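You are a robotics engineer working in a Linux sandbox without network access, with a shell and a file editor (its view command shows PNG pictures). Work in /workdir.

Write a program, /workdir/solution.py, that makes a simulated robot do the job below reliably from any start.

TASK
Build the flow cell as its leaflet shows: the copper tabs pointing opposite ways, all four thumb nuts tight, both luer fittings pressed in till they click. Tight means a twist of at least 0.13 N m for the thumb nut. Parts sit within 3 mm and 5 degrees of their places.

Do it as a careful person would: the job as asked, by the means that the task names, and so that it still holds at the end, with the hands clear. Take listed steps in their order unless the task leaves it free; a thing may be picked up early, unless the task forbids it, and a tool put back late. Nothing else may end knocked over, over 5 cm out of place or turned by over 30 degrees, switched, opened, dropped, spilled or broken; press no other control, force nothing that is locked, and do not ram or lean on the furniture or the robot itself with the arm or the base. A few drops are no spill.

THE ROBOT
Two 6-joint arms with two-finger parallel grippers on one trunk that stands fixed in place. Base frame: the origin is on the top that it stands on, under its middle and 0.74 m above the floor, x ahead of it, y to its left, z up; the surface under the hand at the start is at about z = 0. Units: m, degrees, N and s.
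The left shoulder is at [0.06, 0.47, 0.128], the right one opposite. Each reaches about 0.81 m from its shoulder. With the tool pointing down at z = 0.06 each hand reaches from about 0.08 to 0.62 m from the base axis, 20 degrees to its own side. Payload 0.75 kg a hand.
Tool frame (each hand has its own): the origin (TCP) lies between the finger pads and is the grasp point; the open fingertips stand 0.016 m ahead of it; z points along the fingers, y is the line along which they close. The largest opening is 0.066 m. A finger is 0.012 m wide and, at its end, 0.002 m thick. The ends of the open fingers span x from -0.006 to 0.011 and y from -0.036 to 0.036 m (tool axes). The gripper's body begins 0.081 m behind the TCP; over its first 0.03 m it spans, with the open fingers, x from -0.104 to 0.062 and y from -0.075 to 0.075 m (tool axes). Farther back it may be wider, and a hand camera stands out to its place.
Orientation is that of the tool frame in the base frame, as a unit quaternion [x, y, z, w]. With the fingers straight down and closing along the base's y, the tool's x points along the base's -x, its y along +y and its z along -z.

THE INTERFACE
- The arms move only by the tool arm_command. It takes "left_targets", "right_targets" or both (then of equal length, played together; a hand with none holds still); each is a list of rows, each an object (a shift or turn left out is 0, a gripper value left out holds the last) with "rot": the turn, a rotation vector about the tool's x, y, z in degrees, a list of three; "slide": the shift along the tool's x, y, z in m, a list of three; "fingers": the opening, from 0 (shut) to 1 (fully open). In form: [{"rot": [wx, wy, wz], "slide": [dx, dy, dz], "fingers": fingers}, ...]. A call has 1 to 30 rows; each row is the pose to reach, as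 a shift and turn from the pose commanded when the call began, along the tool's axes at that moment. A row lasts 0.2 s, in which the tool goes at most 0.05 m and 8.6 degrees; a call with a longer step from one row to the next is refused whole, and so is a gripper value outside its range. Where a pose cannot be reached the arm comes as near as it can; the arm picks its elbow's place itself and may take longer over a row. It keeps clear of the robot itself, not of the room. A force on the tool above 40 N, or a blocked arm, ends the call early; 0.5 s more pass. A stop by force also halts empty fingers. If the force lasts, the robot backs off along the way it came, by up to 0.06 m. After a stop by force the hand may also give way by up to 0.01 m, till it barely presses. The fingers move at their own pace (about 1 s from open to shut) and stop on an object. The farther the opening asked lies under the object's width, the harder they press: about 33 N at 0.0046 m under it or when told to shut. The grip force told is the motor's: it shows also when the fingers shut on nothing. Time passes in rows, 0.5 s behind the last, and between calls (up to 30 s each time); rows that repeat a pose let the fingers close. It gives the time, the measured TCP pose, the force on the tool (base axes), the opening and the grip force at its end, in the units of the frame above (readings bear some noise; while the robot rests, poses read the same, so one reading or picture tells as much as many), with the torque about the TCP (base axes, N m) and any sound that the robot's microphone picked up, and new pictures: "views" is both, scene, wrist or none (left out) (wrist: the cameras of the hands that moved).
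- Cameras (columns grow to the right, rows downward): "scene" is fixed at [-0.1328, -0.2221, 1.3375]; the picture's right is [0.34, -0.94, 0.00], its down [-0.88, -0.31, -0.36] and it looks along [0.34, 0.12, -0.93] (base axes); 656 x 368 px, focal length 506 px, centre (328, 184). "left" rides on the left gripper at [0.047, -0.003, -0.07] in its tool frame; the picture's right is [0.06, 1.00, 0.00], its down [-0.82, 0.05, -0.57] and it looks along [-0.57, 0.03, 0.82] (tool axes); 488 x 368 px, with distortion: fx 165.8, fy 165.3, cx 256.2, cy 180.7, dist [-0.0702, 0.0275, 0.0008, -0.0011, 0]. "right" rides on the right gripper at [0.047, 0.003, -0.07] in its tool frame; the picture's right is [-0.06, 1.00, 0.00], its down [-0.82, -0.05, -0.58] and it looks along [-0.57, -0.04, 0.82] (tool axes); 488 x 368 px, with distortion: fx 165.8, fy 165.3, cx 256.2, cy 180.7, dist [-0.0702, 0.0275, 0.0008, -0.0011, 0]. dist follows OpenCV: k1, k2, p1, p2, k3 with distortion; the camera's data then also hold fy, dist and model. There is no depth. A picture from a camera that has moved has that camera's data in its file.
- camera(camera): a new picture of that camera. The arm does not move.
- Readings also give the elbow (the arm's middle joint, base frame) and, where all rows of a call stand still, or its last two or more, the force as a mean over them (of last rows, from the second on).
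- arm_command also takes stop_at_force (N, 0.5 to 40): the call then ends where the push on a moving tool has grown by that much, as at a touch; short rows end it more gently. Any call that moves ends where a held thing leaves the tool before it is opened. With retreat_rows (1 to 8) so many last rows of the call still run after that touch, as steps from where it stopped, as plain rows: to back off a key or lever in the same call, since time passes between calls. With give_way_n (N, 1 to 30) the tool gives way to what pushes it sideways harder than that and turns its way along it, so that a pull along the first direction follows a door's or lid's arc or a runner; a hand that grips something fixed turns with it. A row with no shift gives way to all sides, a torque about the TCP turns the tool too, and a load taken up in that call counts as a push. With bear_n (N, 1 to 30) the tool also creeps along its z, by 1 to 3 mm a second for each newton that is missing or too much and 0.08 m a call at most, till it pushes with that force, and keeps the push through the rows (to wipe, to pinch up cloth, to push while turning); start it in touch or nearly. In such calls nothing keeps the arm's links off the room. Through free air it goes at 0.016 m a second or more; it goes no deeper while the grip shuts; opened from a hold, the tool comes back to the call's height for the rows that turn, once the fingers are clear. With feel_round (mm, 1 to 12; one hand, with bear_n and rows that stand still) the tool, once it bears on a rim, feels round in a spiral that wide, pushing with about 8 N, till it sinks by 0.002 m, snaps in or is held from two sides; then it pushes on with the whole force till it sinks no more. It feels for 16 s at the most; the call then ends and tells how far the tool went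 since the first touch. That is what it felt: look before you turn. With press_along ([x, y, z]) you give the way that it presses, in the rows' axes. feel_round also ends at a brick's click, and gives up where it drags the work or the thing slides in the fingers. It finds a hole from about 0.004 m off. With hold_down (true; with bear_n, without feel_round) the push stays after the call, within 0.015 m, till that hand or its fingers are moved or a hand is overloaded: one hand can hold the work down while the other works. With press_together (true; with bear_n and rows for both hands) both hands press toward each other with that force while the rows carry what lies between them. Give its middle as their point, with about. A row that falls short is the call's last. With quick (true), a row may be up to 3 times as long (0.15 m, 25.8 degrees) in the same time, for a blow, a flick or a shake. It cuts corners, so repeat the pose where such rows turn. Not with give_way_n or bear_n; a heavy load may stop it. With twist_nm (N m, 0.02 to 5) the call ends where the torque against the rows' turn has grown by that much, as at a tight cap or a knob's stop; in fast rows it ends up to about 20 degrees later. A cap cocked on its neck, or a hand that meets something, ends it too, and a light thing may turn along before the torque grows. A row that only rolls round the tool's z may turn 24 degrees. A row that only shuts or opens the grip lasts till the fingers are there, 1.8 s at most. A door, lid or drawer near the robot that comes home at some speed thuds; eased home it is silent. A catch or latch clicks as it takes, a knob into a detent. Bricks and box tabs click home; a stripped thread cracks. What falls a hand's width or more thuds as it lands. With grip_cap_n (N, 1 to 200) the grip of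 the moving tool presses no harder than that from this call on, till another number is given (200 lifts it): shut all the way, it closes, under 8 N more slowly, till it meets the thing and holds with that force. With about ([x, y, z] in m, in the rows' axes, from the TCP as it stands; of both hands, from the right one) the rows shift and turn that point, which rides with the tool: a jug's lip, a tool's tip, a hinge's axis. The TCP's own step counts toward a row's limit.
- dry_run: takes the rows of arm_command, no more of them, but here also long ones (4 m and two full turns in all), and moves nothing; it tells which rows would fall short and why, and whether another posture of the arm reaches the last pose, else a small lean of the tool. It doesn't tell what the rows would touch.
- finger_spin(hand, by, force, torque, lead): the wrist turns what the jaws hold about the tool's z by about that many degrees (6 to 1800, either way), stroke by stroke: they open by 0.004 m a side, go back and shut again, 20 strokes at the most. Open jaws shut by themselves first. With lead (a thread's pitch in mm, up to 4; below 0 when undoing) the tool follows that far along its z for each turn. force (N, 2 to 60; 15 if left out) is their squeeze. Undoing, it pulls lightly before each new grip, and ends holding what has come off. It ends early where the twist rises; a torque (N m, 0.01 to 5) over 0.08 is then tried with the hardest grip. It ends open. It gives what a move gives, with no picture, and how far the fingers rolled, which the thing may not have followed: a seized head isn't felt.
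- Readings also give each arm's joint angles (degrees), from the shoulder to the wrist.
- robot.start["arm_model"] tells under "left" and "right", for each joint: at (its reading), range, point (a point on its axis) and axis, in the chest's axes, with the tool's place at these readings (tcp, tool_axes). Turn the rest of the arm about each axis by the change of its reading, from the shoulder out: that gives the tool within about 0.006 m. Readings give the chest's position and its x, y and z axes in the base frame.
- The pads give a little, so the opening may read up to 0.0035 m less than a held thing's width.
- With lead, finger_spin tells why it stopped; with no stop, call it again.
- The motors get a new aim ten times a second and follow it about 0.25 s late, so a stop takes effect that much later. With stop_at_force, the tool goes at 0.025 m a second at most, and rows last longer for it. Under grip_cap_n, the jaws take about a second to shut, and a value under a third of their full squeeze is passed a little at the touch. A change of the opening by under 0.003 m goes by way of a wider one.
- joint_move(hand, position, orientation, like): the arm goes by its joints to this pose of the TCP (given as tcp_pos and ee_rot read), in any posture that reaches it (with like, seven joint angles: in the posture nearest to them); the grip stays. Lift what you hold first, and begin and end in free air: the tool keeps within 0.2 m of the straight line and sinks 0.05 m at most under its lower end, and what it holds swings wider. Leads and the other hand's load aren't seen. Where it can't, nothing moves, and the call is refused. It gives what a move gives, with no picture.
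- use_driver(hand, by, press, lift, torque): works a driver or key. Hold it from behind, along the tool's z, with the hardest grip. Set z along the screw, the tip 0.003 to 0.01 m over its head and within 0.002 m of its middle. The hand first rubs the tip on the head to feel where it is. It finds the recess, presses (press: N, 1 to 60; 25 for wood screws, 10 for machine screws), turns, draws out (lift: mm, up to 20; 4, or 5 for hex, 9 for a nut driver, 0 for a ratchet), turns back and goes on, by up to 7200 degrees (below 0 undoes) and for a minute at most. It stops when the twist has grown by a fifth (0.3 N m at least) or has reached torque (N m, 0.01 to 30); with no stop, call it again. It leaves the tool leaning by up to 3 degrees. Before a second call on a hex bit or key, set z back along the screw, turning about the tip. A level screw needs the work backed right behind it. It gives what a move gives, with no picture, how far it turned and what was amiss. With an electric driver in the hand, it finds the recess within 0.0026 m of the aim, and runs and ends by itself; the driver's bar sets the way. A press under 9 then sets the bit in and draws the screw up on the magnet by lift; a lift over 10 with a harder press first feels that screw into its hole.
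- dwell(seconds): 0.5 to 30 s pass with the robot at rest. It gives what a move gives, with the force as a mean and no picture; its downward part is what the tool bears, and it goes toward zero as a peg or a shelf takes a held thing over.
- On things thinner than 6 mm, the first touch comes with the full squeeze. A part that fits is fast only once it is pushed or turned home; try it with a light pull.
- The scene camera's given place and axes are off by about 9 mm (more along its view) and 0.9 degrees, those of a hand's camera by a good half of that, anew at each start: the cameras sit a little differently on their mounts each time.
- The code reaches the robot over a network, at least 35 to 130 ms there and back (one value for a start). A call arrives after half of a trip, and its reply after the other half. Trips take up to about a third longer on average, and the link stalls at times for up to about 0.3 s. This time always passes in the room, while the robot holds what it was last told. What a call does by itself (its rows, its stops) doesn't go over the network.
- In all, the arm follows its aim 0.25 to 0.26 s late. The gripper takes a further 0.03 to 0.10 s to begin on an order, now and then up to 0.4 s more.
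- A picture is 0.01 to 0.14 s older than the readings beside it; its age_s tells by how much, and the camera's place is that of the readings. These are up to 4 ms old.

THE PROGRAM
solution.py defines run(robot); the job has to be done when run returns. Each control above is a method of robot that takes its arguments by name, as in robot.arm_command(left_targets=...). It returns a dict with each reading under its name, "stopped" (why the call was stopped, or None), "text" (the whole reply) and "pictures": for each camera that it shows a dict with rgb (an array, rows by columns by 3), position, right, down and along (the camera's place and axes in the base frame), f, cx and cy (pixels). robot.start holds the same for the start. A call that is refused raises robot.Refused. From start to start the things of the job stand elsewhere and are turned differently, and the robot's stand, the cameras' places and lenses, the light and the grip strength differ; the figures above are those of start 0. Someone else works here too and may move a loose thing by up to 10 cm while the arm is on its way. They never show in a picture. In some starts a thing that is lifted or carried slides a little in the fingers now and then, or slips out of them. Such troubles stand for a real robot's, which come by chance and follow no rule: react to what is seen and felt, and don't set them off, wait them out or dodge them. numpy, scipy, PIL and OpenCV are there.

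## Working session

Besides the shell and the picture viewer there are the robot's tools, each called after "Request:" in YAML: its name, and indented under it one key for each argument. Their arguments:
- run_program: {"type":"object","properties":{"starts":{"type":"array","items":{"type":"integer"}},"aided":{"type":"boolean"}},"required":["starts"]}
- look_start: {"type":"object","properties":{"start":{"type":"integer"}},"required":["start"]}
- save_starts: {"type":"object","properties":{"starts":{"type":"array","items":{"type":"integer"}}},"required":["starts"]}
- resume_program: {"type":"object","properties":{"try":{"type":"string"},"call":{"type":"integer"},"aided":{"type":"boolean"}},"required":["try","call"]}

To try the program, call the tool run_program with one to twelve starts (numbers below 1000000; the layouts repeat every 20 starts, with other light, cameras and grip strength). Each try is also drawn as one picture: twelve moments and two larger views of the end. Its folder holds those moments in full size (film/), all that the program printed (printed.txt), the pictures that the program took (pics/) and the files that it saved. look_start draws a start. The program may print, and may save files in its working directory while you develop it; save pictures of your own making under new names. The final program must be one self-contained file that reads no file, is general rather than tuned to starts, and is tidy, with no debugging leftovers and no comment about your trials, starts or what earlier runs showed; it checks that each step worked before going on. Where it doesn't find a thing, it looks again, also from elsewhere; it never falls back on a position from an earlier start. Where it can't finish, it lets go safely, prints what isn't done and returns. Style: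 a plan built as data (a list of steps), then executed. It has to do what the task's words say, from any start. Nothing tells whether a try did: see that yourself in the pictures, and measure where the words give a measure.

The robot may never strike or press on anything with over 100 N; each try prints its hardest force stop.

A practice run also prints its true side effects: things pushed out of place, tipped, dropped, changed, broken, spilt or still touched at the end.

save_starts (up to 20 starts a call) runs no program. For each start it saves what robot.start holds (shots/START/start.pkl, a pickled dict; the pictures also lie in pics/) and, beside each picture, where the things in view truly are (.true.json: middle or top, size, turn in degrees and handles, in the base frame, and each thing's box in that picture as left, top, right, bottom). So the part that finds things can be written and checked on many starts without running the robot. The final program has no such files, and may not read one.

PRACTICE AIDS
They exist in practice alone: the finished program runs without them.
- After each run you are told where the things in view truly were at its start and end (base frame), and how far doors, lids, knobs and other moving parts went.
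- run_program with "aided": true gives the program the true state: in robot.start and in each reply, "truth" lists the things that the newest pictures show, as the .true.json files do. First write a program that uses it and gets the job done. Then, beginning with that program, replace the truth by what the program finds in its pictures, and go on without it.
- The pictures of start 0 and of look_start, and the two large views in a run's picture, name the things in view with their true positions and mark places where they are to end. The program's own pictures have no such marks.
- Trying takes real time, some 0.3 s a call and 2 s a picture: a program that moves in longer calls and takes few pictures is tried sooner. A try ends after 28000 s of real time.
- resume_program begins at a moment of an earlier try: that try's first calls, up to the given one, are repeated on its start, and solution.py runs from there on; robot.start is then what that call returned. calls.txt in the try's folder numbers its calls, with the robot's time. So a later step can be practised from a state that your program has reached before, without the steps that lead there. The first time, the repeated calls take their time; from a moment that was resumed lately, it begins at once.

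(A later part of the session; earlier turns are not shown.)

Request:
run_program:
  starts: [220,221,222,228]
  aided: true

```text
start 220: the program ran to its end; ended at 1187 s after 596 calls; force stops 0; side effects: none; picture: runs/032_start220/film.png
truly, at the start (base frame, m): cell base middle [0.305, -0.03, 0.041], turned -90.0 degrees; copper collector middle [0.229, 0.242, 0.016], turned 97.0 degrees; graphite electrode middle [0.14, -0.186, 0.018], turned -84.0 degrees; gasket middle [0.335, 0.119, 0.016], turned -83.0 degrees; flow frame middle [0.245, 0.108, 0.019], turned -83.0 degrees; membrane plate middle [0.153, -0.31, 0.016], turned -84.0 degrees; flow frame middle [0.23, -0.177, 0.019], turned -84.0 degrees; gasket middle [0.409, 0.254, 0.016], turned -83.0 degrees; graphite electrode middle [0.424, 0.13, 0.018], turned -83.0 degrees; copper collector middle [0.244, -0.311, 0.016], turned -84.0 degrees; end plate middle [0.32, 0.243, 0.02], turned -83.0 degrees; carbon felt block middle [0.319, -0.167, 0.019], turned -84.0 degrees; thumb nut middle [0.418, -0.017, 0.008], turned -139.0 degrees; thumb nut middle [0.168, -0.009, 0.008], turned -121.0 degrees; thumb nut middle [0.409, -0.242, 0.008], turned 90.0 degrees; thumb nut middle [0.221, 0.003, 0.008], turned 112.0 degrees
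truly, at the end (base frame, m): cell base middle [0.305, -0.03, 0.041], turned -90.0 degrees; copper collector middle [0.304, -0.02, 0.058], turned 90.0 degrees; graphite electrode middle [0.305, -0.03, 0.028], turned -90.0 degrees; gasket middle [0.305, -0.03, 0.032], turned -90.0 degrees; flow frame middle [0.305, -0.029, 0.046], turned -90.0 degrees; membrane plate middle [0.304, -0.029, 0.042], turned -90.0 degrees; flow frame middle [0.306, -0.029, 0.037], turned -90.0 degrees; gasket middle [0.305, -0.03, 0.051], turned -91.0 degrees; graphite electrode middle [0.305, -0.03, 0.055], turned -90.0 degrees; copper collector middle [0.305, -0.04, 0.025], turned -90.0 degrees; end plate middle [0.306, -0.031, 0.064], turned -90.0 degrees; thumb nut middle [0.418, -0.017, 0.008], turned -139.0 degrees; thumb nut middle [0.284, 0.006, 0.077], turned -12.0 degrees; thumb nut middle [0.326, -0.066, 0.077], turned -157.0 degrees; thumb nut middle [0.221, 0.003, 0.008], turned 112.0 degrees; luer fitting middle [0.433, -0.412, 0.015], turned 91.0 degrees
the copper was released over its place
the graphite was released over its place
the gasket was released over its place
the frame was released over its place
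the membrane was released over its place
bed_down membrane: the membrane stood above its place
the frame was released over its place
the felt was released over its place
tuck_in felt: the felt stood above its place
inlay felt: the felt won't go in
the gasket was released over its place
the graphite was released over its place
bed_down graphite: the base isn't where it was
bed_down graphite: the graphite stood above its place
the copper was released over its place
the end plate was released over its place
the nut was released over its place
the nut was released over its place
The flow cell is built.

start 221: the program ran to its end; ended at 1293 s after 664 calls; force stops 0; side effects: none; picture: runs/032_start221/film.png
truly, at the start (base frame, m): cell base middle [0.239, -0.125, 0.041], turned -89.0 degrees; copper collector middle [0.234, 0.219, 0.016], turned 70.0 degrees; graphite electrode middle [0.26, -0.275, 0.018], turned -90.0 degrees; gasket middle [0.273, 0.062, 0.016], turned -110.0 degrees; flow frame middle [0.188, 0.092, 0.019], turned -110.0 degrees; membrane plate middle [0.26, -0.4, 0.016], turned -90.0 degrees; flow frame middle [0.35, -0.275, 0.019], turned -90.0 degrees; gasket middle [0.4, 0.149, 0.016], turned -110.0 degrees; graphite electrode middle [0.357, 0.031, 0.018], turned -110.0 degrees; copper collector middle [0.35, -0.41, 0.016], turned -90.0 degrees; end plate middle [0.315, 0.179, 0.02], turned -110.0 degrees; carbon felt block middle [0.44, -0.275, 0.019], turned -90.0 degrees; thumb nut middle [0.395, -0.177, 0.008], turned 164.0 degrees; thumb nut middle [0.465, -0.164, 0.008], turned 155.0 degrees; thumb nut middle [0.319, -0.175, 0.008], turned 44.0 degrees; thumb nut middle [0.365, -0.112, 0.008], turned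 125.0 degrees
truly, at the end (base frame, m): cell base middle [0.239, -0.125, 0.041], turned -89.0 degrees; copper collector middle [0.239, -0.116, 0.025], turned 91.0 degrees; graphite electrode middle [0.239, -0.125, 0.028], turned -89.0 degrees; gasket middle [0.24, -0.125, 0.032], turned -89.0 degrees; flow frame middle [0.239, -0.125, 0.046], turned -89.0 degrees; membrane plate middle [0.239, -0.125, 0.041], turned -89.0 degrees; flow frame middle [0.24, -0.125, 0.037], turned -89.0 degrees; gasket middle [0.239, -0.126, 0.051], turned -90.0 degrees; graphite electrode middle [0.239, -0.125, 0.054], turned -89.0 degrees; copper collector middle [0.24, -0.135, 0.058], turned -89.0 degrees; end plate middle [0.239, -0.125, 0.064], turned -89.0 degrees; thumb nut middle [0.261, -0.161, 0.077], turned 145.0 degrees; thumb nut middle [0.465, -0.164, 0.008], turned 155.0 degrees; thumb nut middle [0.319, -0.175, 0.008], turned 44.0 degrees; thumb nut middle [0.218, -0.09, 0.077], turned 34.0 degrees; luer fitting middle [0.283, -0.506, 0.015], turned -169.0 degrees
the copper was released over its place
bed_down copper: the copper stood above its place
the graphite was released over its place
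the gasket was released over its place
bed_down gasket: the gasket stood above its place
the frame was released over its place
bed_down frame: the frame stood above its place
the membrane was released over its place
the frame was released over its place
the felt was released over its place
tuck_in felt: the felt stood above its place
inlay felt: the felt won't go in
the gasket was released over its place
bed_down gasket: the gasket stood above its place
the graphite was released over its place
the copper was released over its place
the end plate was released over its place
the nut was released over its place
the nut was released over its place
The flow cell is built.

start 222: the program ran to its end; ended at 1200 s after 613 calls; force stops 0; side effects: none; picture: runs/032_start222/film.png
truly, at the start (base frame, m): cell base middle [0.297, -0.04, 0.041], turned -94.0 degrees; copper collector middle [0.288, 0.243, 0.016], turned 88.0 degrees; graphite electrode middle [0.165, -0.179, 0.018], turned -93.0 degrees; gasket middle [0.373, 0.104, 0.016], turned -92.0 degrees; flow frame middle [0.283, 0.108, 0.019], turned -92.0 degrees; membrane plate middle [0.158, -0.304, 0.016], turned -93.0 degrees; flow frame middle [0.254, -0.184, 0.019], turned -93.0 degrees; gasket middle [0.468, 0.225, 0.016], turned -92.0 degrees; graphite electrode middle [0.462, 0.1, 0.018], turned -92.0 degrees; copper collector middle [0.247, -0.319, 0.016], turned -93.0 degrees; end plate middle [0.378, 0.229, 0.02], turned -92.0 degrees; carbon felt block middle [0.344, -0.189, 0.019], turned -93.0 degrees; thumb nut middle [0.175, -0.01, 0.008], turned 165.0 degrees; thumb nut middle [0.424, -0.052, 0.008], turned -76.0 degrees; thumb nut middle [0.144, 0.11, 0.008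], turned -83.0 degrees; thumb nut middle [0.43, 0.002, 0.008], turned 177.0 degrees
truly, at the end (base frame, m): cell base middle [0.297, -0.04, 0.041], turned -94.0 degrees; copper collector middle [0.298, -0.03, 0.025], turned 86.0 degrees; graphite electrode middle [0.297, -0.04, 0.028], turned -94.0 degrees; gasket middle [0.297, -0.041, 0.032], turned -94.0 degrees; flow frame middle [0.298, -0.04, 0.046], turned -94.0 degrees; membrane plate middle [0.298, -0.039, 0.041], turned -94.0 degrees; flow frame middle [0.297, -0.039, 0.037], turned -94.0 degrees; gasket middle [0.298, -0.04, 0.051], turned -94.0 degrees; graphite electrode middle [0.297, -0.04, 0.054], turned -94.0 degrees; copper collector middle [0.296, -0.05, 0.058], turned -94.0 degrees; end plate middle [0.297, -0.04, 0.064], turned -95.0 degrees; thumb nut middle [0.279, -0.003, 0.077], turned 117.0 degrees; thumb nut middle [0.424, -0.052, 0.008], turned -76.0 degrees; thumb nut middle [0.316, -0.077, 0.077], turned -137.0 degrees; thumb nut middle [0.43, 0.002, 0.008], turned 177.0 degrees; luer fitting middle [0.428, -0.422, 0.015], turned 178.0 degrees
the copper was released over its place
the graphite was released over its place
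bed_down graphite: the graphite stood above its place
the gasket was released over its place
the frame was released over its place
bed_down frame: the frame stood above its place
the membrane was released over its place
bed_down membrane: the membrane stood above its place
the frame was released over its place
bed_down frame: the frame stood above its place
the felt was released over its place
the gasket was released over its place
bed_down gasket: the gasket stood above its place
the graphite was released over its place
the copper was released over its place
the end plate was released over its place
the nut was released over its place
the nut was released over its place
The flow cell is built.

start 228: the program ran to its end; ended at 1088 s after 520 calls; force stops 0; side effects: none; picture: runs/032_start228/film.png
truly, at the start (base frame, m): cell base middle [0.264, -0.028, 0.041], turned -80.0 degrees; copper collector middle [0.276, 0.272, 0.016], turned 95.0 degrees; graphite electrode middle [0.28, -0.172, 0.018], turned -92.0 degrees; gasket middle [0.378, 0.146, 0.016], turned -85.0 degrees; flow frame middle [0.288, 0.138, 0.019], turned -85.0 degrees; membrane plate middle [0.276, -0.297, 0.016], turned -92.0 degrees; flow frame middle [0.37, -0.174, 0.019], turned -92.0 degrees; gasket middle [0.456, 0.279, 0.016], turned -85.0 degrees; graphite electrode middle [0.468, 0.154, 0.018], turned -85.0 degrees; copper collector middle [0.366, -0.309, 0.016], turned -92.0 degrees; end plate middle [0.367, 0.271, 0.02], turned -85.0 degrees; carbon felt block middle [0.46, -0.177, 0.019], turned -92.0 degrees; thumb nut middle [0.459, -0.016, 0.008], turned -62.0 degrees; thumb nut middle [0.124, 0.134, 0.008], turned 129.0 degrees; thumb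 nut middle [0.36, -0.062, 0.008], turned 17.0 degrees; thumb nut middle [0.43, -0.076, 0.008], turned 130.0 degrees
truly, at the end (base frame, m): cell base middle [0.264, -0.028, 0.041], turned -80.0 degrees; copper collector middle [0.262, -0.018, 0.025], turned 100.0 degrees; graphite electrode middle [0.264, -0.027, 0.028], turned -80.0 degrees; gasket middle [0.264, -0.027, 0.032], turned -80.0 degrees; flow frame middle [0.263, -0.028, 0.046], turned -80.0 degrees; flow frame middle [0.264, -0.027, 0.037], turned -80.0 degrees; gasket middle [0.264, -0.028, 0.051], turned -80.0 degrees; graphite electrode middle [0.264, -0.028, 0.054], turned -80.0 degrees; copper collector middle [0.265, -0.038, 0.058], turned -80.0 degrees; end plate middle [0.264, -0.028, 0.064], turned -80.0 degrees; thumb nut middle [0.459, -0.016, 0.008], turned -62.0 degrees; thumb nut middle [0.237, 0.004, 0.077], turned 60.0 degrees; thumb nut middle [0.36, -0.062, 0.008], turned 17.0 degrees; thumb nut middle [0.291, -0.06, 0.077], turned 160.0 degrees; luer fitting middle [0.207, -0.141, 0.015], turned -53.0 degrees; luer fitting middle [0.205, -0.211, 0.015], turned 1.0 degrees
the copper was released over its place
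the graphite was released over its place
the gasket was released over its place
the frame was released over its place
the membrane was released over its place
the frame was released over its place
the felt was released over its place
the gasket was released over its place
bed_down gasket: the gasket stood above its place
the graphite was released over its place
the copper was released over its place
the end plate was released over its place
the nut was released over its place
the nut was released over its place
The flow cell is built.
```

```bash
cd /workdir; ls; wc -l src/*; cat dev/build.py; cat src/a_head.py
```

```text
dev
pics
runs
shots
solution.py
src
start0
tmp
  111 src/a_head.py
  345 src/b_shapes.py
  309 src/c_view.py
  436 src/d_arm.py
  761 src/f_skills.py
   56 src/g_plan.py
 2018 total
import sys,glob
code=''.join(open(f).read() for f in sorted(glob.glob('/workdir/src/*.py')))
if sys.argv[1:]==['final']:
    code=''.join(l for l in code.splitlines(True) if not l.rstrip().endswith('#dev'))
else:
    code=code.replace('builder = Builder(robot)','builder = resumed(robot) if RESUME else Builder(robot)')
    code+=''.join(open('/workdir/dev/'+n).read() if n.endswith('.py') else n+'\n' for n in ['rec.py']+sys.argv[1:])
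open('/workdir/solution.py','w').write(code); compile(code,'solution.py','exec'); print(len(code.splitlines()),'lines')
"""Builds the flow cell of the leaflet with two soft arms, guided by their hand cameras.

Lengths are in metres and poses are 4 x 4 matrices in the base frame. The frame of a
part lies in the middle of its underside, with x along its long side.
"""
from dataclasses import dataclass, field
from functools import cached_property
from itertools import islice

import cv2
import numpy as np
from scipy.signal import detrend
from scipy.spatial.transform import Rotation

MM = 0.001


class Trouble(Exception):
    """A step did not work out as it should."""


class Dropped(Trouble):
    """The part has left the fingers."""


class Missing(Trouble):
    """The part that the step before has fitted is not there."""


# ---------------------------------------------------------------- geometry

def frame(position=(0, 0, 0), rotation=None):
    pose = np.eye(4)
    pose[:3, 3] = position
    if rotation is not None:
        pose[:3, :3] = rotation
    return pose


def twist(step):
    """The pose given by a shift and a rotation vector."""
    return frame(step[:3], cv2.Rodrigues(np.array(step[3:], float))[0])


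def untwist(pose):
    return np.r_[pose[:3, 3], Rotation.from_matrix(pose[:3, :3]).as_rotvec()]


def level(position, yaw=0.0):
    """An upright pose, turned by yaw degrees."""
    return twist([*position, 0, 0, np.radians(yaw)])


def pointing_down(position, yaw=0.0, tilt=0.0):
    """A tool pose; with tilt, the fingers point forward and the camera comes lower."""
    return level(position, yaw) @ twist([0, 0, 0, 0, np.radians(180 - tilt), 0])


def inverse(pose):
    return frame(-pose[:3, :3].T @ pose[:3, 3], pose[:3, :3].T)


def apply(pose, points):
    return np.asarray(points) @ pose[:3, :3].T + pose[:3, 3]


def raised(pose, height):
    return frame((0, 0, height)) @ pose


def at_height(pose, z):
    return raised(pose, z - pose[2, 3])


def heading(pose):
    """The yaw of a part or of the tool in degrees, read off its y axis."""
    return np.degrees(np.arctan2(-pose[0, 1], pose[1, 1]))


def lean(pose):
    """The angle between a pose's z axis and the vertical, in degrees."""
    return np.degrees(np.arccos(np.clip(pose[2, 2], -1, 1)))


def tilt_of(tool):
    """How far the fingers point forward from straight down, in degrees."""
    x, _, z = (level((0, 0, 0), -heading(tool)) @ tool)[:3, 2]
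    return np.degrees(np.arctan2(x, -z))


def wrap(angle, period=360):
    return (angle + period / 2) % period - period / 2


def apart(a, b):
    """The distance between two poses along the table."""
    return np.hypot(*(a[:2, 3] - b[:2, 3]))


def between(a, b, share):
    return a @ twist(untwist(inverse(a) @ b) * share)


def unit(vectors):
    return vectors / (np.linalg.norm(vectors, axis=-1, keepdims=True) + 1e-12)


def ramp(value, low, high):
    """Zero at low, one at high."""
    return np.clip((value - low) / (high - low), 0, 1)
```

```bash
cd /workdir; cat src/g_plan.py; cat dev/rec.py
```

```text
# ---------------------------------------------------------------- the plan

def layers(*kinds):
    return [(action, kind) for kind in kinds for action in ("stack", "bed_down")]


PLAN = [
    ("calibrate", "right"),
    ("calibrate", "left"),
    ("locate", "cell"),
    *layers("copper", "graphite", "gasket", "frame", "membrane", "frame"),
    ("inlay", "felt"),
    ("tuck_in", "felt"),
    *layers("gasket", "graphite", "copper", "end plate"),
    *[(action, rod) for rod in range(len(RODS)) for action in ("put_on", "run_down")],
    *[("tighten", rod) for _ in range(2) for rod in range(len(RODS))],
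    *[("press_in", "luer") for _ in PORTS],
]
ATTEMPTS = 6


def carry_out(builder, steps):
    """Does the steps in turn, trying again where one goes wrong; returns those not done."""
    done, failures = 0, [0] * len(steps)
    done, steps = resume_steps(builder, steps)  #dev
    while done < len(steps) and failures[done] < ATTEMPTS:
        action, what = steps[done]
        try:
            if failures[done] % 3 == 2:
                builder.put_back()
            log("STEP", action, what, "attempt", failures[done], "call", builder.robot.n)  #dev
            getattr(builder, action)(what)
            done += 1
            save(builder, done)  #dev
        except (Trouble, builder.robot.Refused) as trouble:
            print(f"{action} {what}: {trouble}")
            failures[done] += 1
            done -= isinstance(trouble, Missing)
            log("TROUBLE", action, what, trouble); trouble_hook(builder, done)  #dev
    return steps[done:]


def run(robot):
    robot = Recorder(robot)  #dev
    builder = Builder(robot)
    left = carry_out(builder, PLAN)
    try:
        builder.put_back()
    except Dropped as trouble:
        print(trouble)
    builder.take_turn(None)
    print("Not done: " + ", ".join(f"{action} {what}" for action, what in left) if left
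          else "The flow cell is built.")
    end_hook(builder)  #dev

# ---- dev only
import pickle, sys, time
np.set_printoptions(precision=1, suppress=True, linewidth=200)
LOG = open("trace.txt", "w")
FITS = open("fits.pkl", "wb")
def log(*a): print(*a, file=LOG, flush=True)
def show(T):
    x = untwist(T); return np.r_[x[:3] * 1000, np.degrees(x[3:])].round(1)
def xyz(T): return np.r_[T[:3, 3] * 1000, heading(T), lean(T)].round(1)
T0, SPENT = time.time(), {}
_fit, _init = View.fit, View.__init__
def _init2(s, picture):
    _init(s, picture); s.tag = picture.get("tag")
def _fit2(s, pose, shape, spread, *a, **k):
    f = _fit(s, pose, shape, spread, *a, **k)
    E = shape(inverse(f.pose)[:3, 3]); E = E[s.shows(apply(f.pose, E[None, :, :3]))[0] & (E[:, 6] > 0)]
    pickle.dump((s.tag, getattr(getattr(shape, "__self__", None), "kind", "other"), pose, f.pose, E.astype("f4"), f.support, 100 * f.shown), FITS); FITS.flush()
    return f
View.fit, View.__init__ = _fit2, _init2
class Recorder:
    def __init__(s, robot):
        s.robot, s.start, s.Refused, s.calls = robot, robot.start, robot.Refused, []
        s.file = open("log.pkl", "wb"); s.n = s.base = s._c = s.clock = 0; s.truth = robot.start.get("truth")
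        s.dump("start", {}, robot.start)
    def dump(s, name, kw, r):
        for c, p in (r.get("pictures") or {}).items(): p["tag"] = (s.n, c)
        r = dict(r, n=s.n)
        if r.get("pictures"):
            r["pictures"] = {c: {**p, "rgb": cv2.imencode(".png", np.asarray(p["rgb"]))[1].tobytes()} for c, p in r["pictures"].items()}
        pickle.dump((name, kw, r), s.file); s.file.flush()
    def __getattr__(s, name):
        def f(**kw):
            t = time.time(); r = getattr(s.robot, name)(**kw); e = SPENT.setdefault(name, [0, 0]); e[0] += 1; e[1] += time.time() - t; s.n += 1; s.dump(name, kw, r); s.clock = r.get("clock", getattr(s, "_c", 0)); s._c = s.clock
            if r.get("truth"): s.truth = r["truth"]
            extra = [l for l in r["text"].split("\n") if l and not l.startswith(("left_", "right_", "chest", "clock", "pictures", "left joints", "right joints", "truth", "stops so far"))]
            if name == "camera": log("   #", s.n, "camera", kw["camera"])
            elif r.get("stopped") or extra: log("   #", s.n, name, "|".join(extra)[:600])
            return r
        return f
KIND = {"copper collector": "copper", "graphite electrode": "graphite", "flow frame": "frame", "membrane plate": "membrane", "carbon felt block": "felt", "thumb nut": "nut", "cell base": "cell", "luer fitting": "luer"}
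def things(tr): return tr["things"] if isinstance(tr, dict) else tr
def truth_parts(tr):
    out = []
    for t in things(tr):
        k = KIND.get(t["name"], t["name"]); T = level((*t["centre"][:2], t["foot_top_z"][0]), t["yaw"])
        if k == "copper": T = T @ frame((-0.01, 0, 0))
        out.append(Cell(k, T) if k == "cell" else Part(k, T))
    return out
def near_truth(robot, T, kind=None, r=0.07):
    for t in things(robot.truth or []):
        if np.hypot(*(np.array(t["centre"][:2]) - T[:2, 3])) < r and (kind is None or KIND.get(t["name"], t["name"]) in (kind, "cell")): log("      truth", t["name"], t["centre"], t["yaw"], t["tilt"], t["foot_top_z"])
def _enc(o, memo):
    if isinstance(o, (Recorder, View)): return ("@", None, type(o).__name__, None)
    if type(o).__name__ in ("Part", "Cell", "Arm", "Chain", "Builder", "Choice"):
        if id(o) in memo: return ("@", id(o), None, None)
        memo.add(id(o)); return ("@", id(o), type(o).__name__, _enc({k: v for k, v in o.__dict__.items() if k != "reply"}, memo))
    if isinstance(o, dict): return ("@d", [(_enc(k, memo), _enc(v, memo)) for k, v in o.items()])
    if isinstance(o, (list, tuple)): return ("@l" if isinstance(o, list) else "@t", [_enc(x, memo) for x in o])
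    return o
def _dec(o, memo, robot):
    if not isinstance(o, tuple): return o
    if o[0] == "@d": return dict((_dec(k, memo, robot), _dec(v, memo, robot)) for k, v in o[1])
    if o[0] in ("@l", "@t"): return (list if o[0] == "@l" else tuple)(_dec(x, memo, robot) for x in o[1])
    if o[1] is None: return robot if o[2] == "Recorder" else None
    if o[2] is None: return memo[o[1]]
    c = globals()[o[2]]; x = memo[o[1]] = c.__new__(c); x.__dict__.update(_dec(o[3], memo, robot)); return x
def save(b, done=0):
    n = b.robot.n
    pickle.dump((_enc(b, set()), done), open(f"state{n}.pkl", "wb"))
    log("SAVED", n, "clock", b.robot.clock, "real", round(time.time() - T0), "cpu", round(time.process_time()), {k: (v[0], round(v[1])) for k, v in SPENT.items()})
def restore(robot, run, call):
    e, done = pickle.load(open(f"/workdir/runs/{run}/state{call}.pkl", "rb")); robot.n = call
    b = _dec(e, {}, robot); b.done = done
    for a in b.arms: a.reply = {"stopped": None, a.side + "_wrist_force": [0, 0, 0]}
    return b
RESUME = None
def resumed(robot):
    b = restore(robot, *RESUME[:2]); b.__dict__.setdefault("dips", 0)
    for a in b.arms: a.__dict__.setdefault("idle", 0.0)
    return b
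def resume_steps(b, steps):
    if not RESUME: return 0, steps
    done = steps.index(RESUME[3]) if len(RESUME) > 3 else b.done
    return done, steps[:done + (RESUME[2] if len(RESUME) > 2 else 99)]
def all_truth(b):
    for t in things(b.robot.truth or []): log("      truth", t["name"], t["centre"], t["yaw"], t["tilt"], t["foot_top_z"])
def trouble_hook(b, done):
    save(b, done)
    if b.robot.truth:
        b.robot.camera(camera="scene"); log("      truth:", [(KIND.get(t["name"], t["name"]), np.round(np.array(t["centre"]) * 1000).astype(int).tolist(), t["yaw"], t["tilt"]) for t in things(b.robot.truth) if t["foot_top_z"][0] < 0.02 or t["tilt"] > 2])
def end_hook(b):
    if b.robot.truth: b.robot.camera(camera="scene"); all_truth(b)
```

```bash
cd /workdir; cat src/b_shapes.py
```

```text
# ---------------------------------------------------------------- the parts' shapes

PLATE = np.array([45, 29]) * MM
WINDOW = np.array([22, 14]) * MM
FELT = np.array([21.1, 13.2]) * MM
SLAB = np.array([62, 46]) * MM
SLAB_TOP, FLOOR_TOP, ROD_TOP = 12 * MM, 24 * MM, 82 * MM
RODS = np.array([(36, 21), (-36, -21), (36, -21), (-36, 21)]) * MM
PORTS = np.array([(13, 0), (-13, 0)]) * MM
REST_HEIGHT = 15 * MM
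NUT_RADIUS = 10.2 * MM
LUER_RADIUS, LUER_STEM, LUER_SHOULDER = 6.2 * MM, 8 * MM, 23 * MM
HEIGHT = {"copper": 2 * MM, "graphite": 5 * MM, "gasket": 1.8 * MM, "frame": 8 * MM,
          "membrane": 1.5 * MM, "end plate": 10 * MM, "felt": 7 * MM, "nut": 16 * MM,
          "luer": 30 * MM, "lying luer": 2 * LUER_RADIUS, "leaning nut": 21 * MM,
          "lying nut": 2 * NUT_RADIUS, "upturned nut": 16 * MM}
PLATES = ("copper", "graphite", "gasket", "frame", "membrane", "end plate")
FLAT = (*PLATES, "felt")
STANDING_NUTS = ("nut", "upturned nut")
ROUND = (*STANDING_NUTS, "luer")
TWO_ENDED = ("copper", "leaning nut", "lying nut")
HUES = {"luer": -24, "gasket": 9, "copper": 38, "nut": 72, "membrane": 73}
DARKNESS = {"graphite": -0.4, "felt": -0.4, "cell": -0.75}
SHINY = ("copper", "nut")

# Nuts and luers as cylinders (radius, bottom, top), and the angles at which they rest when toppled.
PROFILES = {"nut": np.array([(6.2, 0, 5), (10.2, 5, 16)]) * MM,
            "luer": np.array([(2, 0.6, 8), (6.2, 8, 22.6), (2.1, 22.6, 30)]) * MM}
TOPPLED = {"lying luer": 90, "leaning nut": 50, "lying nut": 90, "upturned nut": 180}


def name_of(kind):
    """What a part is, however it lies."""
    return kind.split()[-1] if kind in TOPPLED else kind


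def width_of(kind):
    """How wide a part is between the fingers."""
    return 2 * {"nut": NUT_RADIUS, "luer": LUER_RADIUS, "felt": FELT[1]}.get(name_of(kind), PLATE[1])


def symmetry_of(kind):
    """By how many degrees a part has to be turned to look the same again."""
    return 1 if kind in ROUND else 360 if kind in TWO_ENDED else 180


def tipped(kind, angle=None):
    """The pose of a nut or luer that rests with its widest part over the origin, tipped toward minus x."""
    profile, angle = PROFILES[name_of(kind)], TOPPLED[kind] if angle is None else angle
    pose = twist([0, 0, 0, 0, -np.radians(angle), 0]) @ frame((0, 0, -profile[1, 1:].mean()))
    corners = [(-radius, 0, z) for radius, *ends in profile for z in ends]
    return raised(pose, -apply(pose, corners)[:, 2].min())


def segment(a, b, count, weight=1.0):
    """Edge samples along a line: rows of point, tangent, weight and polarity.

    The polarity is 1 where the picture must be darker on the left-hand side, else 0.
    """
    a, b = np.array(a, float), np.array(b, float)
    share = (np.arange(count)[:, None] + 0.5) / count
    return np.c_[a + share * (b - a), np.tile((*unit(b - a), weight, 0), (count, 1))]


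def circle(middle, z, radius, count, weight=1.0):
    angle = np.arange(count) * 2 * np.pi / count
    c, s = np.cos(angle), np.sin(angle)
    return np.c_[middle[0] + radius * c, middle[1] + radius * s, np.full(count, z),
                 -s, c, 0 * c, np.full(count, weight), 0 * c]


def weighted(edges, factor):
    return edges * (1, 1, 1, 1, 1, 1, factor, 1)


def placed(pose, edges):
    return np.c_[apply(pose, edges[:, :3]), edges[:, 3:6] @ pose[:3, :3].T, edges[:, 6:]]


def dark_inside(edges):
    return np.c_[edges[:, :7], np.ones(len(edges))]


def rectangle(half, z, weight=1.0, x=0.0):
    corners = np.array([(1, -1), (1, 1), (-1, 1), (-1, -1), (1, -1)]) * half + (x, 0)
    sides = []
    for a, b in zip(corners, corners[1:]):
        trim = 2.5 * MM * unit(b - a)
        count = int(np.linalg.norm(b - a) / (3 * MM))
        sides.append(segment((*(a + trim), z), (*(b - trim), z), count, weight))
    return np.vstack(sides)


def block(half, bottom, top, eye, aloft=False):
    """The edges of a block that show from the eye; a wall seen edge-on blurs its rim.

    The foot of a wall is lost in its shadow, unless the block is aloft.
    """
    rim = rectangle(half, top)
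    sight = eye - rim[:, :3]
    facing = sight[:, 0] * rim[:, 4] - sight[:, 1] * rim[:, 3]
    wall = (top - bottom) * facing / (sight ** 2).sum(1)
    if aloft:
        rim[wall > 0, 2] = bottom
        return rim
    rim[(wall > 0.003) & (wall < 0.018), 6] = 0.15
    return np.vstack([rim, rectangle(half, bottom, 0.2)[wall >= 0.018]])


def barrel(middle, radius, bottom, top, eye, count, weight=1.0):
    """The two outlines of an upright cylinder's wall."""
    sight = eye[:2] - middle
    near = min(radius / (np.linalg.norm(sight) + 1e-9), 1.0)
    toward = unit(sight)
    across = np.array([-toward[1], toward[0]]) * np.sqrt(1 - near ** 2)
    feet = [middle + radius * (near * toward + side * across) for side in (1, -1)]
    weight *= np.linalg.norm(sight) > max(1.5 * radius, 0.2 * abs(eye[2] - top))
    return np.vstack([segment((*foot, bottom), (*foot, top), count, weight) for foot in feet])


def near_arc(radius, z, eye, count, weight=1.0):
    """The part of a cylinder's rim that lies toward the eye."""
    rim = circle((0, 0), z, radius, count, weight)
    sight = unit(eye - rim[:, :3])
    return rim[(sight[:, :2] * rim[:, :2]).sum(1) > 0.15 * radius]


def top_face(kind):
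    """The edges on the upper side of a part."""
    z = HEIGHT[kind]
    if kind == "nut":
        return np.vstack([circle((0, 0), z, NUT_RADIUS, 36), circle((0, 0), z, 2.6 * MM, 14)])
    if kind == "luer":
        return circle((0, 0), LUER_SHOULDER, LUER_RADIUS, 24)
    if kind in TOPPLED:
        return toppled_edges(kind, np.array([0, 0, 1.0]))
    if kind == "felt":
        return rectangle(FELT, z)
    return np.vstack([rectangle(PLATE, z), markings(kind)])


def markings(kind):
    """The holes, the window and the tab of a plate."""
    z = HEIGHT[kind]
    edges = [circle(rod, z, 3 * MM, 12) for rod in RODS]
    if kind in ("gasket", "frame"):
        edges.append(rectangle(WINDOW, z))
    elif kind != "membrane":
        edges += [circle(port, z, 1.9 * MM, 8) for port in PORTS]
    return np.vstack(edges + [tab_edges()] * (kind == "copper"))


def tab_edges():
    tab = rectangle(np.array([10, 8]) * MM, HEIGHT["copper"], x=55 * MM)
    return np.vstack([tab[tab[:, 0] > 46 * MM], circle((57.5 * MM, 0), HEIGHT["copper"], 2 * MM, 8)])


def inset(kind, points):
    """How far points lie inside a part's outline as seen from above; below zero outside."""
    def box(half, x=0.0):
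        return (half - np.abs(points - (x, 0))).min(-1)

    if kind in (*ROUND, "leaning nut"):
        return width_of(kind) / 2 - np.linalg.norm(points, axis=-1)
    if kind == "felt":
        return box(FELT)
    if kind in TOPPLED:
        return np.max([box(((top - bottom) / 2, radius), tipped(kind)[0, 3] - (top + bottom) / 2)
                       for radius, bottom, top in PROFILES[name_of(kind)]], 0)
    if kind == "cell":
        return np.minimum(box(SLAB), -box(PLATE + 2 * MM))
    if kind == "copper":
        return np.maximum(box(PLATE), box(np.array([20, 8]) * MM, 45 * MM))
    return np.minimum(box(PLATE), -box(WINDOW)) if kind in ("gasket", "frame") else box(PLATE)


def hidden(points, eye, pose, half):
    """Which points a box hides from the eye."""
    local = inverse(pose)
    start = apply(local, points)
    way = apply(local, eye) - start
    way[np.abs(way) < 1e-9] = 1e-9
    ends = np.stack([(-half - start) / way, (half - start) / way])
    enter, leave = ends.min(0).max(1), ends.max(0).min(1)
    return (enter < leave) & (leave > 0) & (enter < 1)


def solid(half, bottom, top, middle=(0, 0)):
    """A box as its pose and half sizes."""
    return frame((*middle, (bottom + top) / 2)), np.r_[half, (top - bottom) / 2]


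def unhidden(edges, eye, boxes):
    for pose, half in boxes:
        edges = edges[~hidden(edges[:, :3], eye, pose, half)]
    return edges


def luer_edges(eye, aloft):
    middle, top, thin = np.zeros(2), HEIGHT["luer"], np.full(2, 2.4 * MM)
    stem = np.vstack([near_arc(1.8 * MM, 0, eye, 14), barrel(middle, 1.8 * MM, 0, LUER_STEM, eye, 6)])
    stem = unhidden(stem, eye, [solid(np.full(2, LUER_RADIUS), LUER_STEM - 0.5 * MM, top)])
    foot = near_arc(LUER_RADIUS, LUER_STEM, eye, 24)
    rim = unhidden(top_face("luer"), eye, [solid(thin, LUER_SHOULDER, top)])
    return np.vstack([weighted(stem, 1 if aloft else 0.3), foot, rim,
                      barrel(middle, LUER_RADIUS, LUER_STEM, LUER_SHOULDER, eye, 8),
                      barrel(middle, 2.1 * MM, LUER_SHOULDER + 1 * MM, top - 1 * MM, eye, 3, 0.7),
                      circle(middle, top, 2.1 * MM, 10, 0.5)])


def toppled_edges(kind, eye):
    """The edges of a toppled nut that show from the eye; of a luer, only its outline."""
    pose, profile, middle = tipped(kind), PROFILES[name_of(kind)], np.zeros(2)
    eye, is_nut = apply(inverse(pose), eye), name_of(kind) == "nut"
    edges = [circle(middle, z, 2.6 * MM, 14) for z in (0, HEIGHT["nut"]) if is_nut]
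    for radius, bottom, top in profile:
        edges.append(barrel(middle, radius, bottom, top, eye, int((top - bottom) / (1.4 * MM))))
        edges += [circle(middle, z, radius, int(radius / (0.25 * MM)), 0.6) for z in (bottom, top)]
    edges = np.vstack(edges)
    steps = np.arange(0 if is_nut else -25, 25, 0.5)[:, None] * MM
    rays = edges[:, None, :3] + unit(eye - edges[:, :3])[:, None] * steps
    out, z = np.linalg.norm(rays[..., :2], axis=2), rays[..., 2]
    for radius, bottom, top in profile - np.array([0.3, -0.2, 0.2]) * MM:
        edges[((out < radius) & (z > bottom) & (z < top)).any(1), 6] = 0
    return placed(pose, edges[edges[:, 6] > 0])


@dataclass(eq=False)
class Part:
    kind: str
    pose: np.ndarray
    score: float = 1.0

    def faces(self):
        """Flat outlines by which to search for the part."""
        return [top_face(self.kind)]

    def edges(self, eye, aloft=False):
        """The edges that show from an eye point, both in the part's frame."""
        top = HEIGHT[self.kind]
        if self.kind == "nut":
            return np.vstack([top_face("nut"), near_arc(NUT_RADIUS, 4 * MM, eye, 36, 0.2),
                              barrel(np.zeros(2), NUT_RADIUS, 5 * MM, top, eye, 4, 0.5)])
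        if self.kind == "luer":
            return luer_edges(eye, aloft)
        if self.kind in TOPPLED:
            return toppled_edges(self.kind, eye)
        if self.kind == "felt":
            return block(FELT, 0, top, eye, aloft)
        edges = block(PLATE, 0, top, eye, aloft)
        if self.kind == "copper":
            edges = edges[(edges[:, 0] < 44 * MM) | (np.abs(edges[:, 1]) > 9 * MM)]
        return np.vstack([edges, markings(self.kind)])

    def outline(self, eye):
        """The edges that show while the part is in the fingers."""
        return self.edges(eye, aloft=True)

    def boxes(self):
        """Boxes that hold the part, in its frame."""
        lengths = {**dict.fromkeys(PLATES, PLATE[0]), "felt": FELT[0], "lying luer": 15 * MM}
        half, top = width_of(self.kind) / 2, HEIGHT[self.kind]
        boxes = [solid(np.add((lengths.get(self.kind, half), half), 1 * MM), 0, top)]
        if self.kind == "copper":
            boxes.append(solid(np.array([11, 9]) * MM, 0, top, (55 * MM, 0)))
        return boxes


@dataclass(eq=False)
class Cell(Part):
    """The base with all that has been fitted on it; their poses are in the base's frame."""
    fitted: list = field(default_factory=list)

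    def plates(self):
        return [part for part in self.fitted if part.kind in PLATES]

    def top(self):
        return FLOOR_TOP + sum(HEIGHT[plate.kind] for plate in self.plates())

    def faces(self):
        return [rectangle(SLAB, SLAB_TOP), rectangle(PLATE, self.top())]

    def rods(self):
        return [solid(np.full(2, 3 * MM), self.top(), ROD_TOP, rod) for rod in RODS]

    def boxes(self):
        return [solid(SLAB, 0, SLAB_TOP), solid(PLATE, SLAB_TOP, self.top()), *self.rods(),
                *self.fittings()]

    def fittings(self):
        """Boxes round what stands out of the stack: tabs, nuts and luers."""
        return [(part.pose @ pose, half) for part in self.fitted
                for pose, half in part.boxes()[part.kind in FLAT:]]

    def edges(self, eye):
        """The plates have play on the rods, so their edges count for less than the base's."""
        top, plates = self.top(), self.plates()
        slab = unhidden(dark_inside(block(SLAB, 0, SLAB_TOP, eye)), eye,
                        [solid(PLATE + 1.5 * MM, SLAB_TOP, top)])
        face = block(PLATE, SLAB_TOP, top, eye)
        if plates:
            face = weighted(np.vstack([face, placed(plates[-1].pose, markings(plates[-1].kind))]), 0.35)
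        edges = [unhidden(np.vstack([slab, face]), eye, self.rods() + self.fittings())]
        edges += [placed(part.pose, weighted(top_face("nut"), 0.5))
                  for part in self.fitted if part.kind == "nut"]
        if top < ROD_TOP - 20 * MM:
            edges += [barrel(rod, 2.5 * MM, top + 3 * MM, ROD_TOP - 5 * MM, eye,
                             int((ROD_TOP - top) / (6 * MM)), 0.7) for rod in RODS]
        return np.vstack(edges)


FINGERTIP = 16 * MM
FULL_OPENING = 66 * MM


def finger_edges(opening):
    """The fingers' outlines in the tool frame, each with the finger on its left-hand side."""
    lines = [((-2.71, 0.34, 12.3), (-18.72, 4.79, -31.7), 30), ((7.7, 0, 16), (-0.3, 0, 16), 6),
             ((12.9, 11.53, -6.7), (9.22, 2.96, 12.3), 20)]
    edges = []
    for side in (1, -1):
        for a, b, count in lines:
            ends = (np.array([a, b]) * MM + (0, opening / 2, 0)) * (1, side, 1)
            edges.append(segment(*ends[::side], count))
    return dark_inside(np.vstack(edges))


def finger_outlines(opening):
    outline = np.array([(-30, 7, -58), (-18.7, 4.3, -31.7), (-2.2, -0.7, 16.5), (9.2, -0.7, 17),
                        (14, 12, -6.7), (26, 26, -25), (33, 70, -40), (0, 90, -65)]) * MM
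    return [(outline + (0, opening / 2, 0)) * (1, side, 1) for side in (1, -1)]


def hand_points():
    """Points on the hand's body and round its camera, in the tool frame."""
    body = np.meshgrid(np.linspace(-104, 62, 9), np.linspace(-75, 75, 9), (-81, -140))
    camera = np.meshgrid((27, 47, 67), (-20, 0, 20), (-55,))
    return np.vstack([np.reshape(grid, (3, -1)).T for grid in (body, camera)]) * MM


def gap(points, pose, half):
    """How far the nearest of some points is from a box."""
    return np.linalg.norm(np.maximum(np.abs(apply(inverse(pose), points)) - half, 0), axis=1).min()
```

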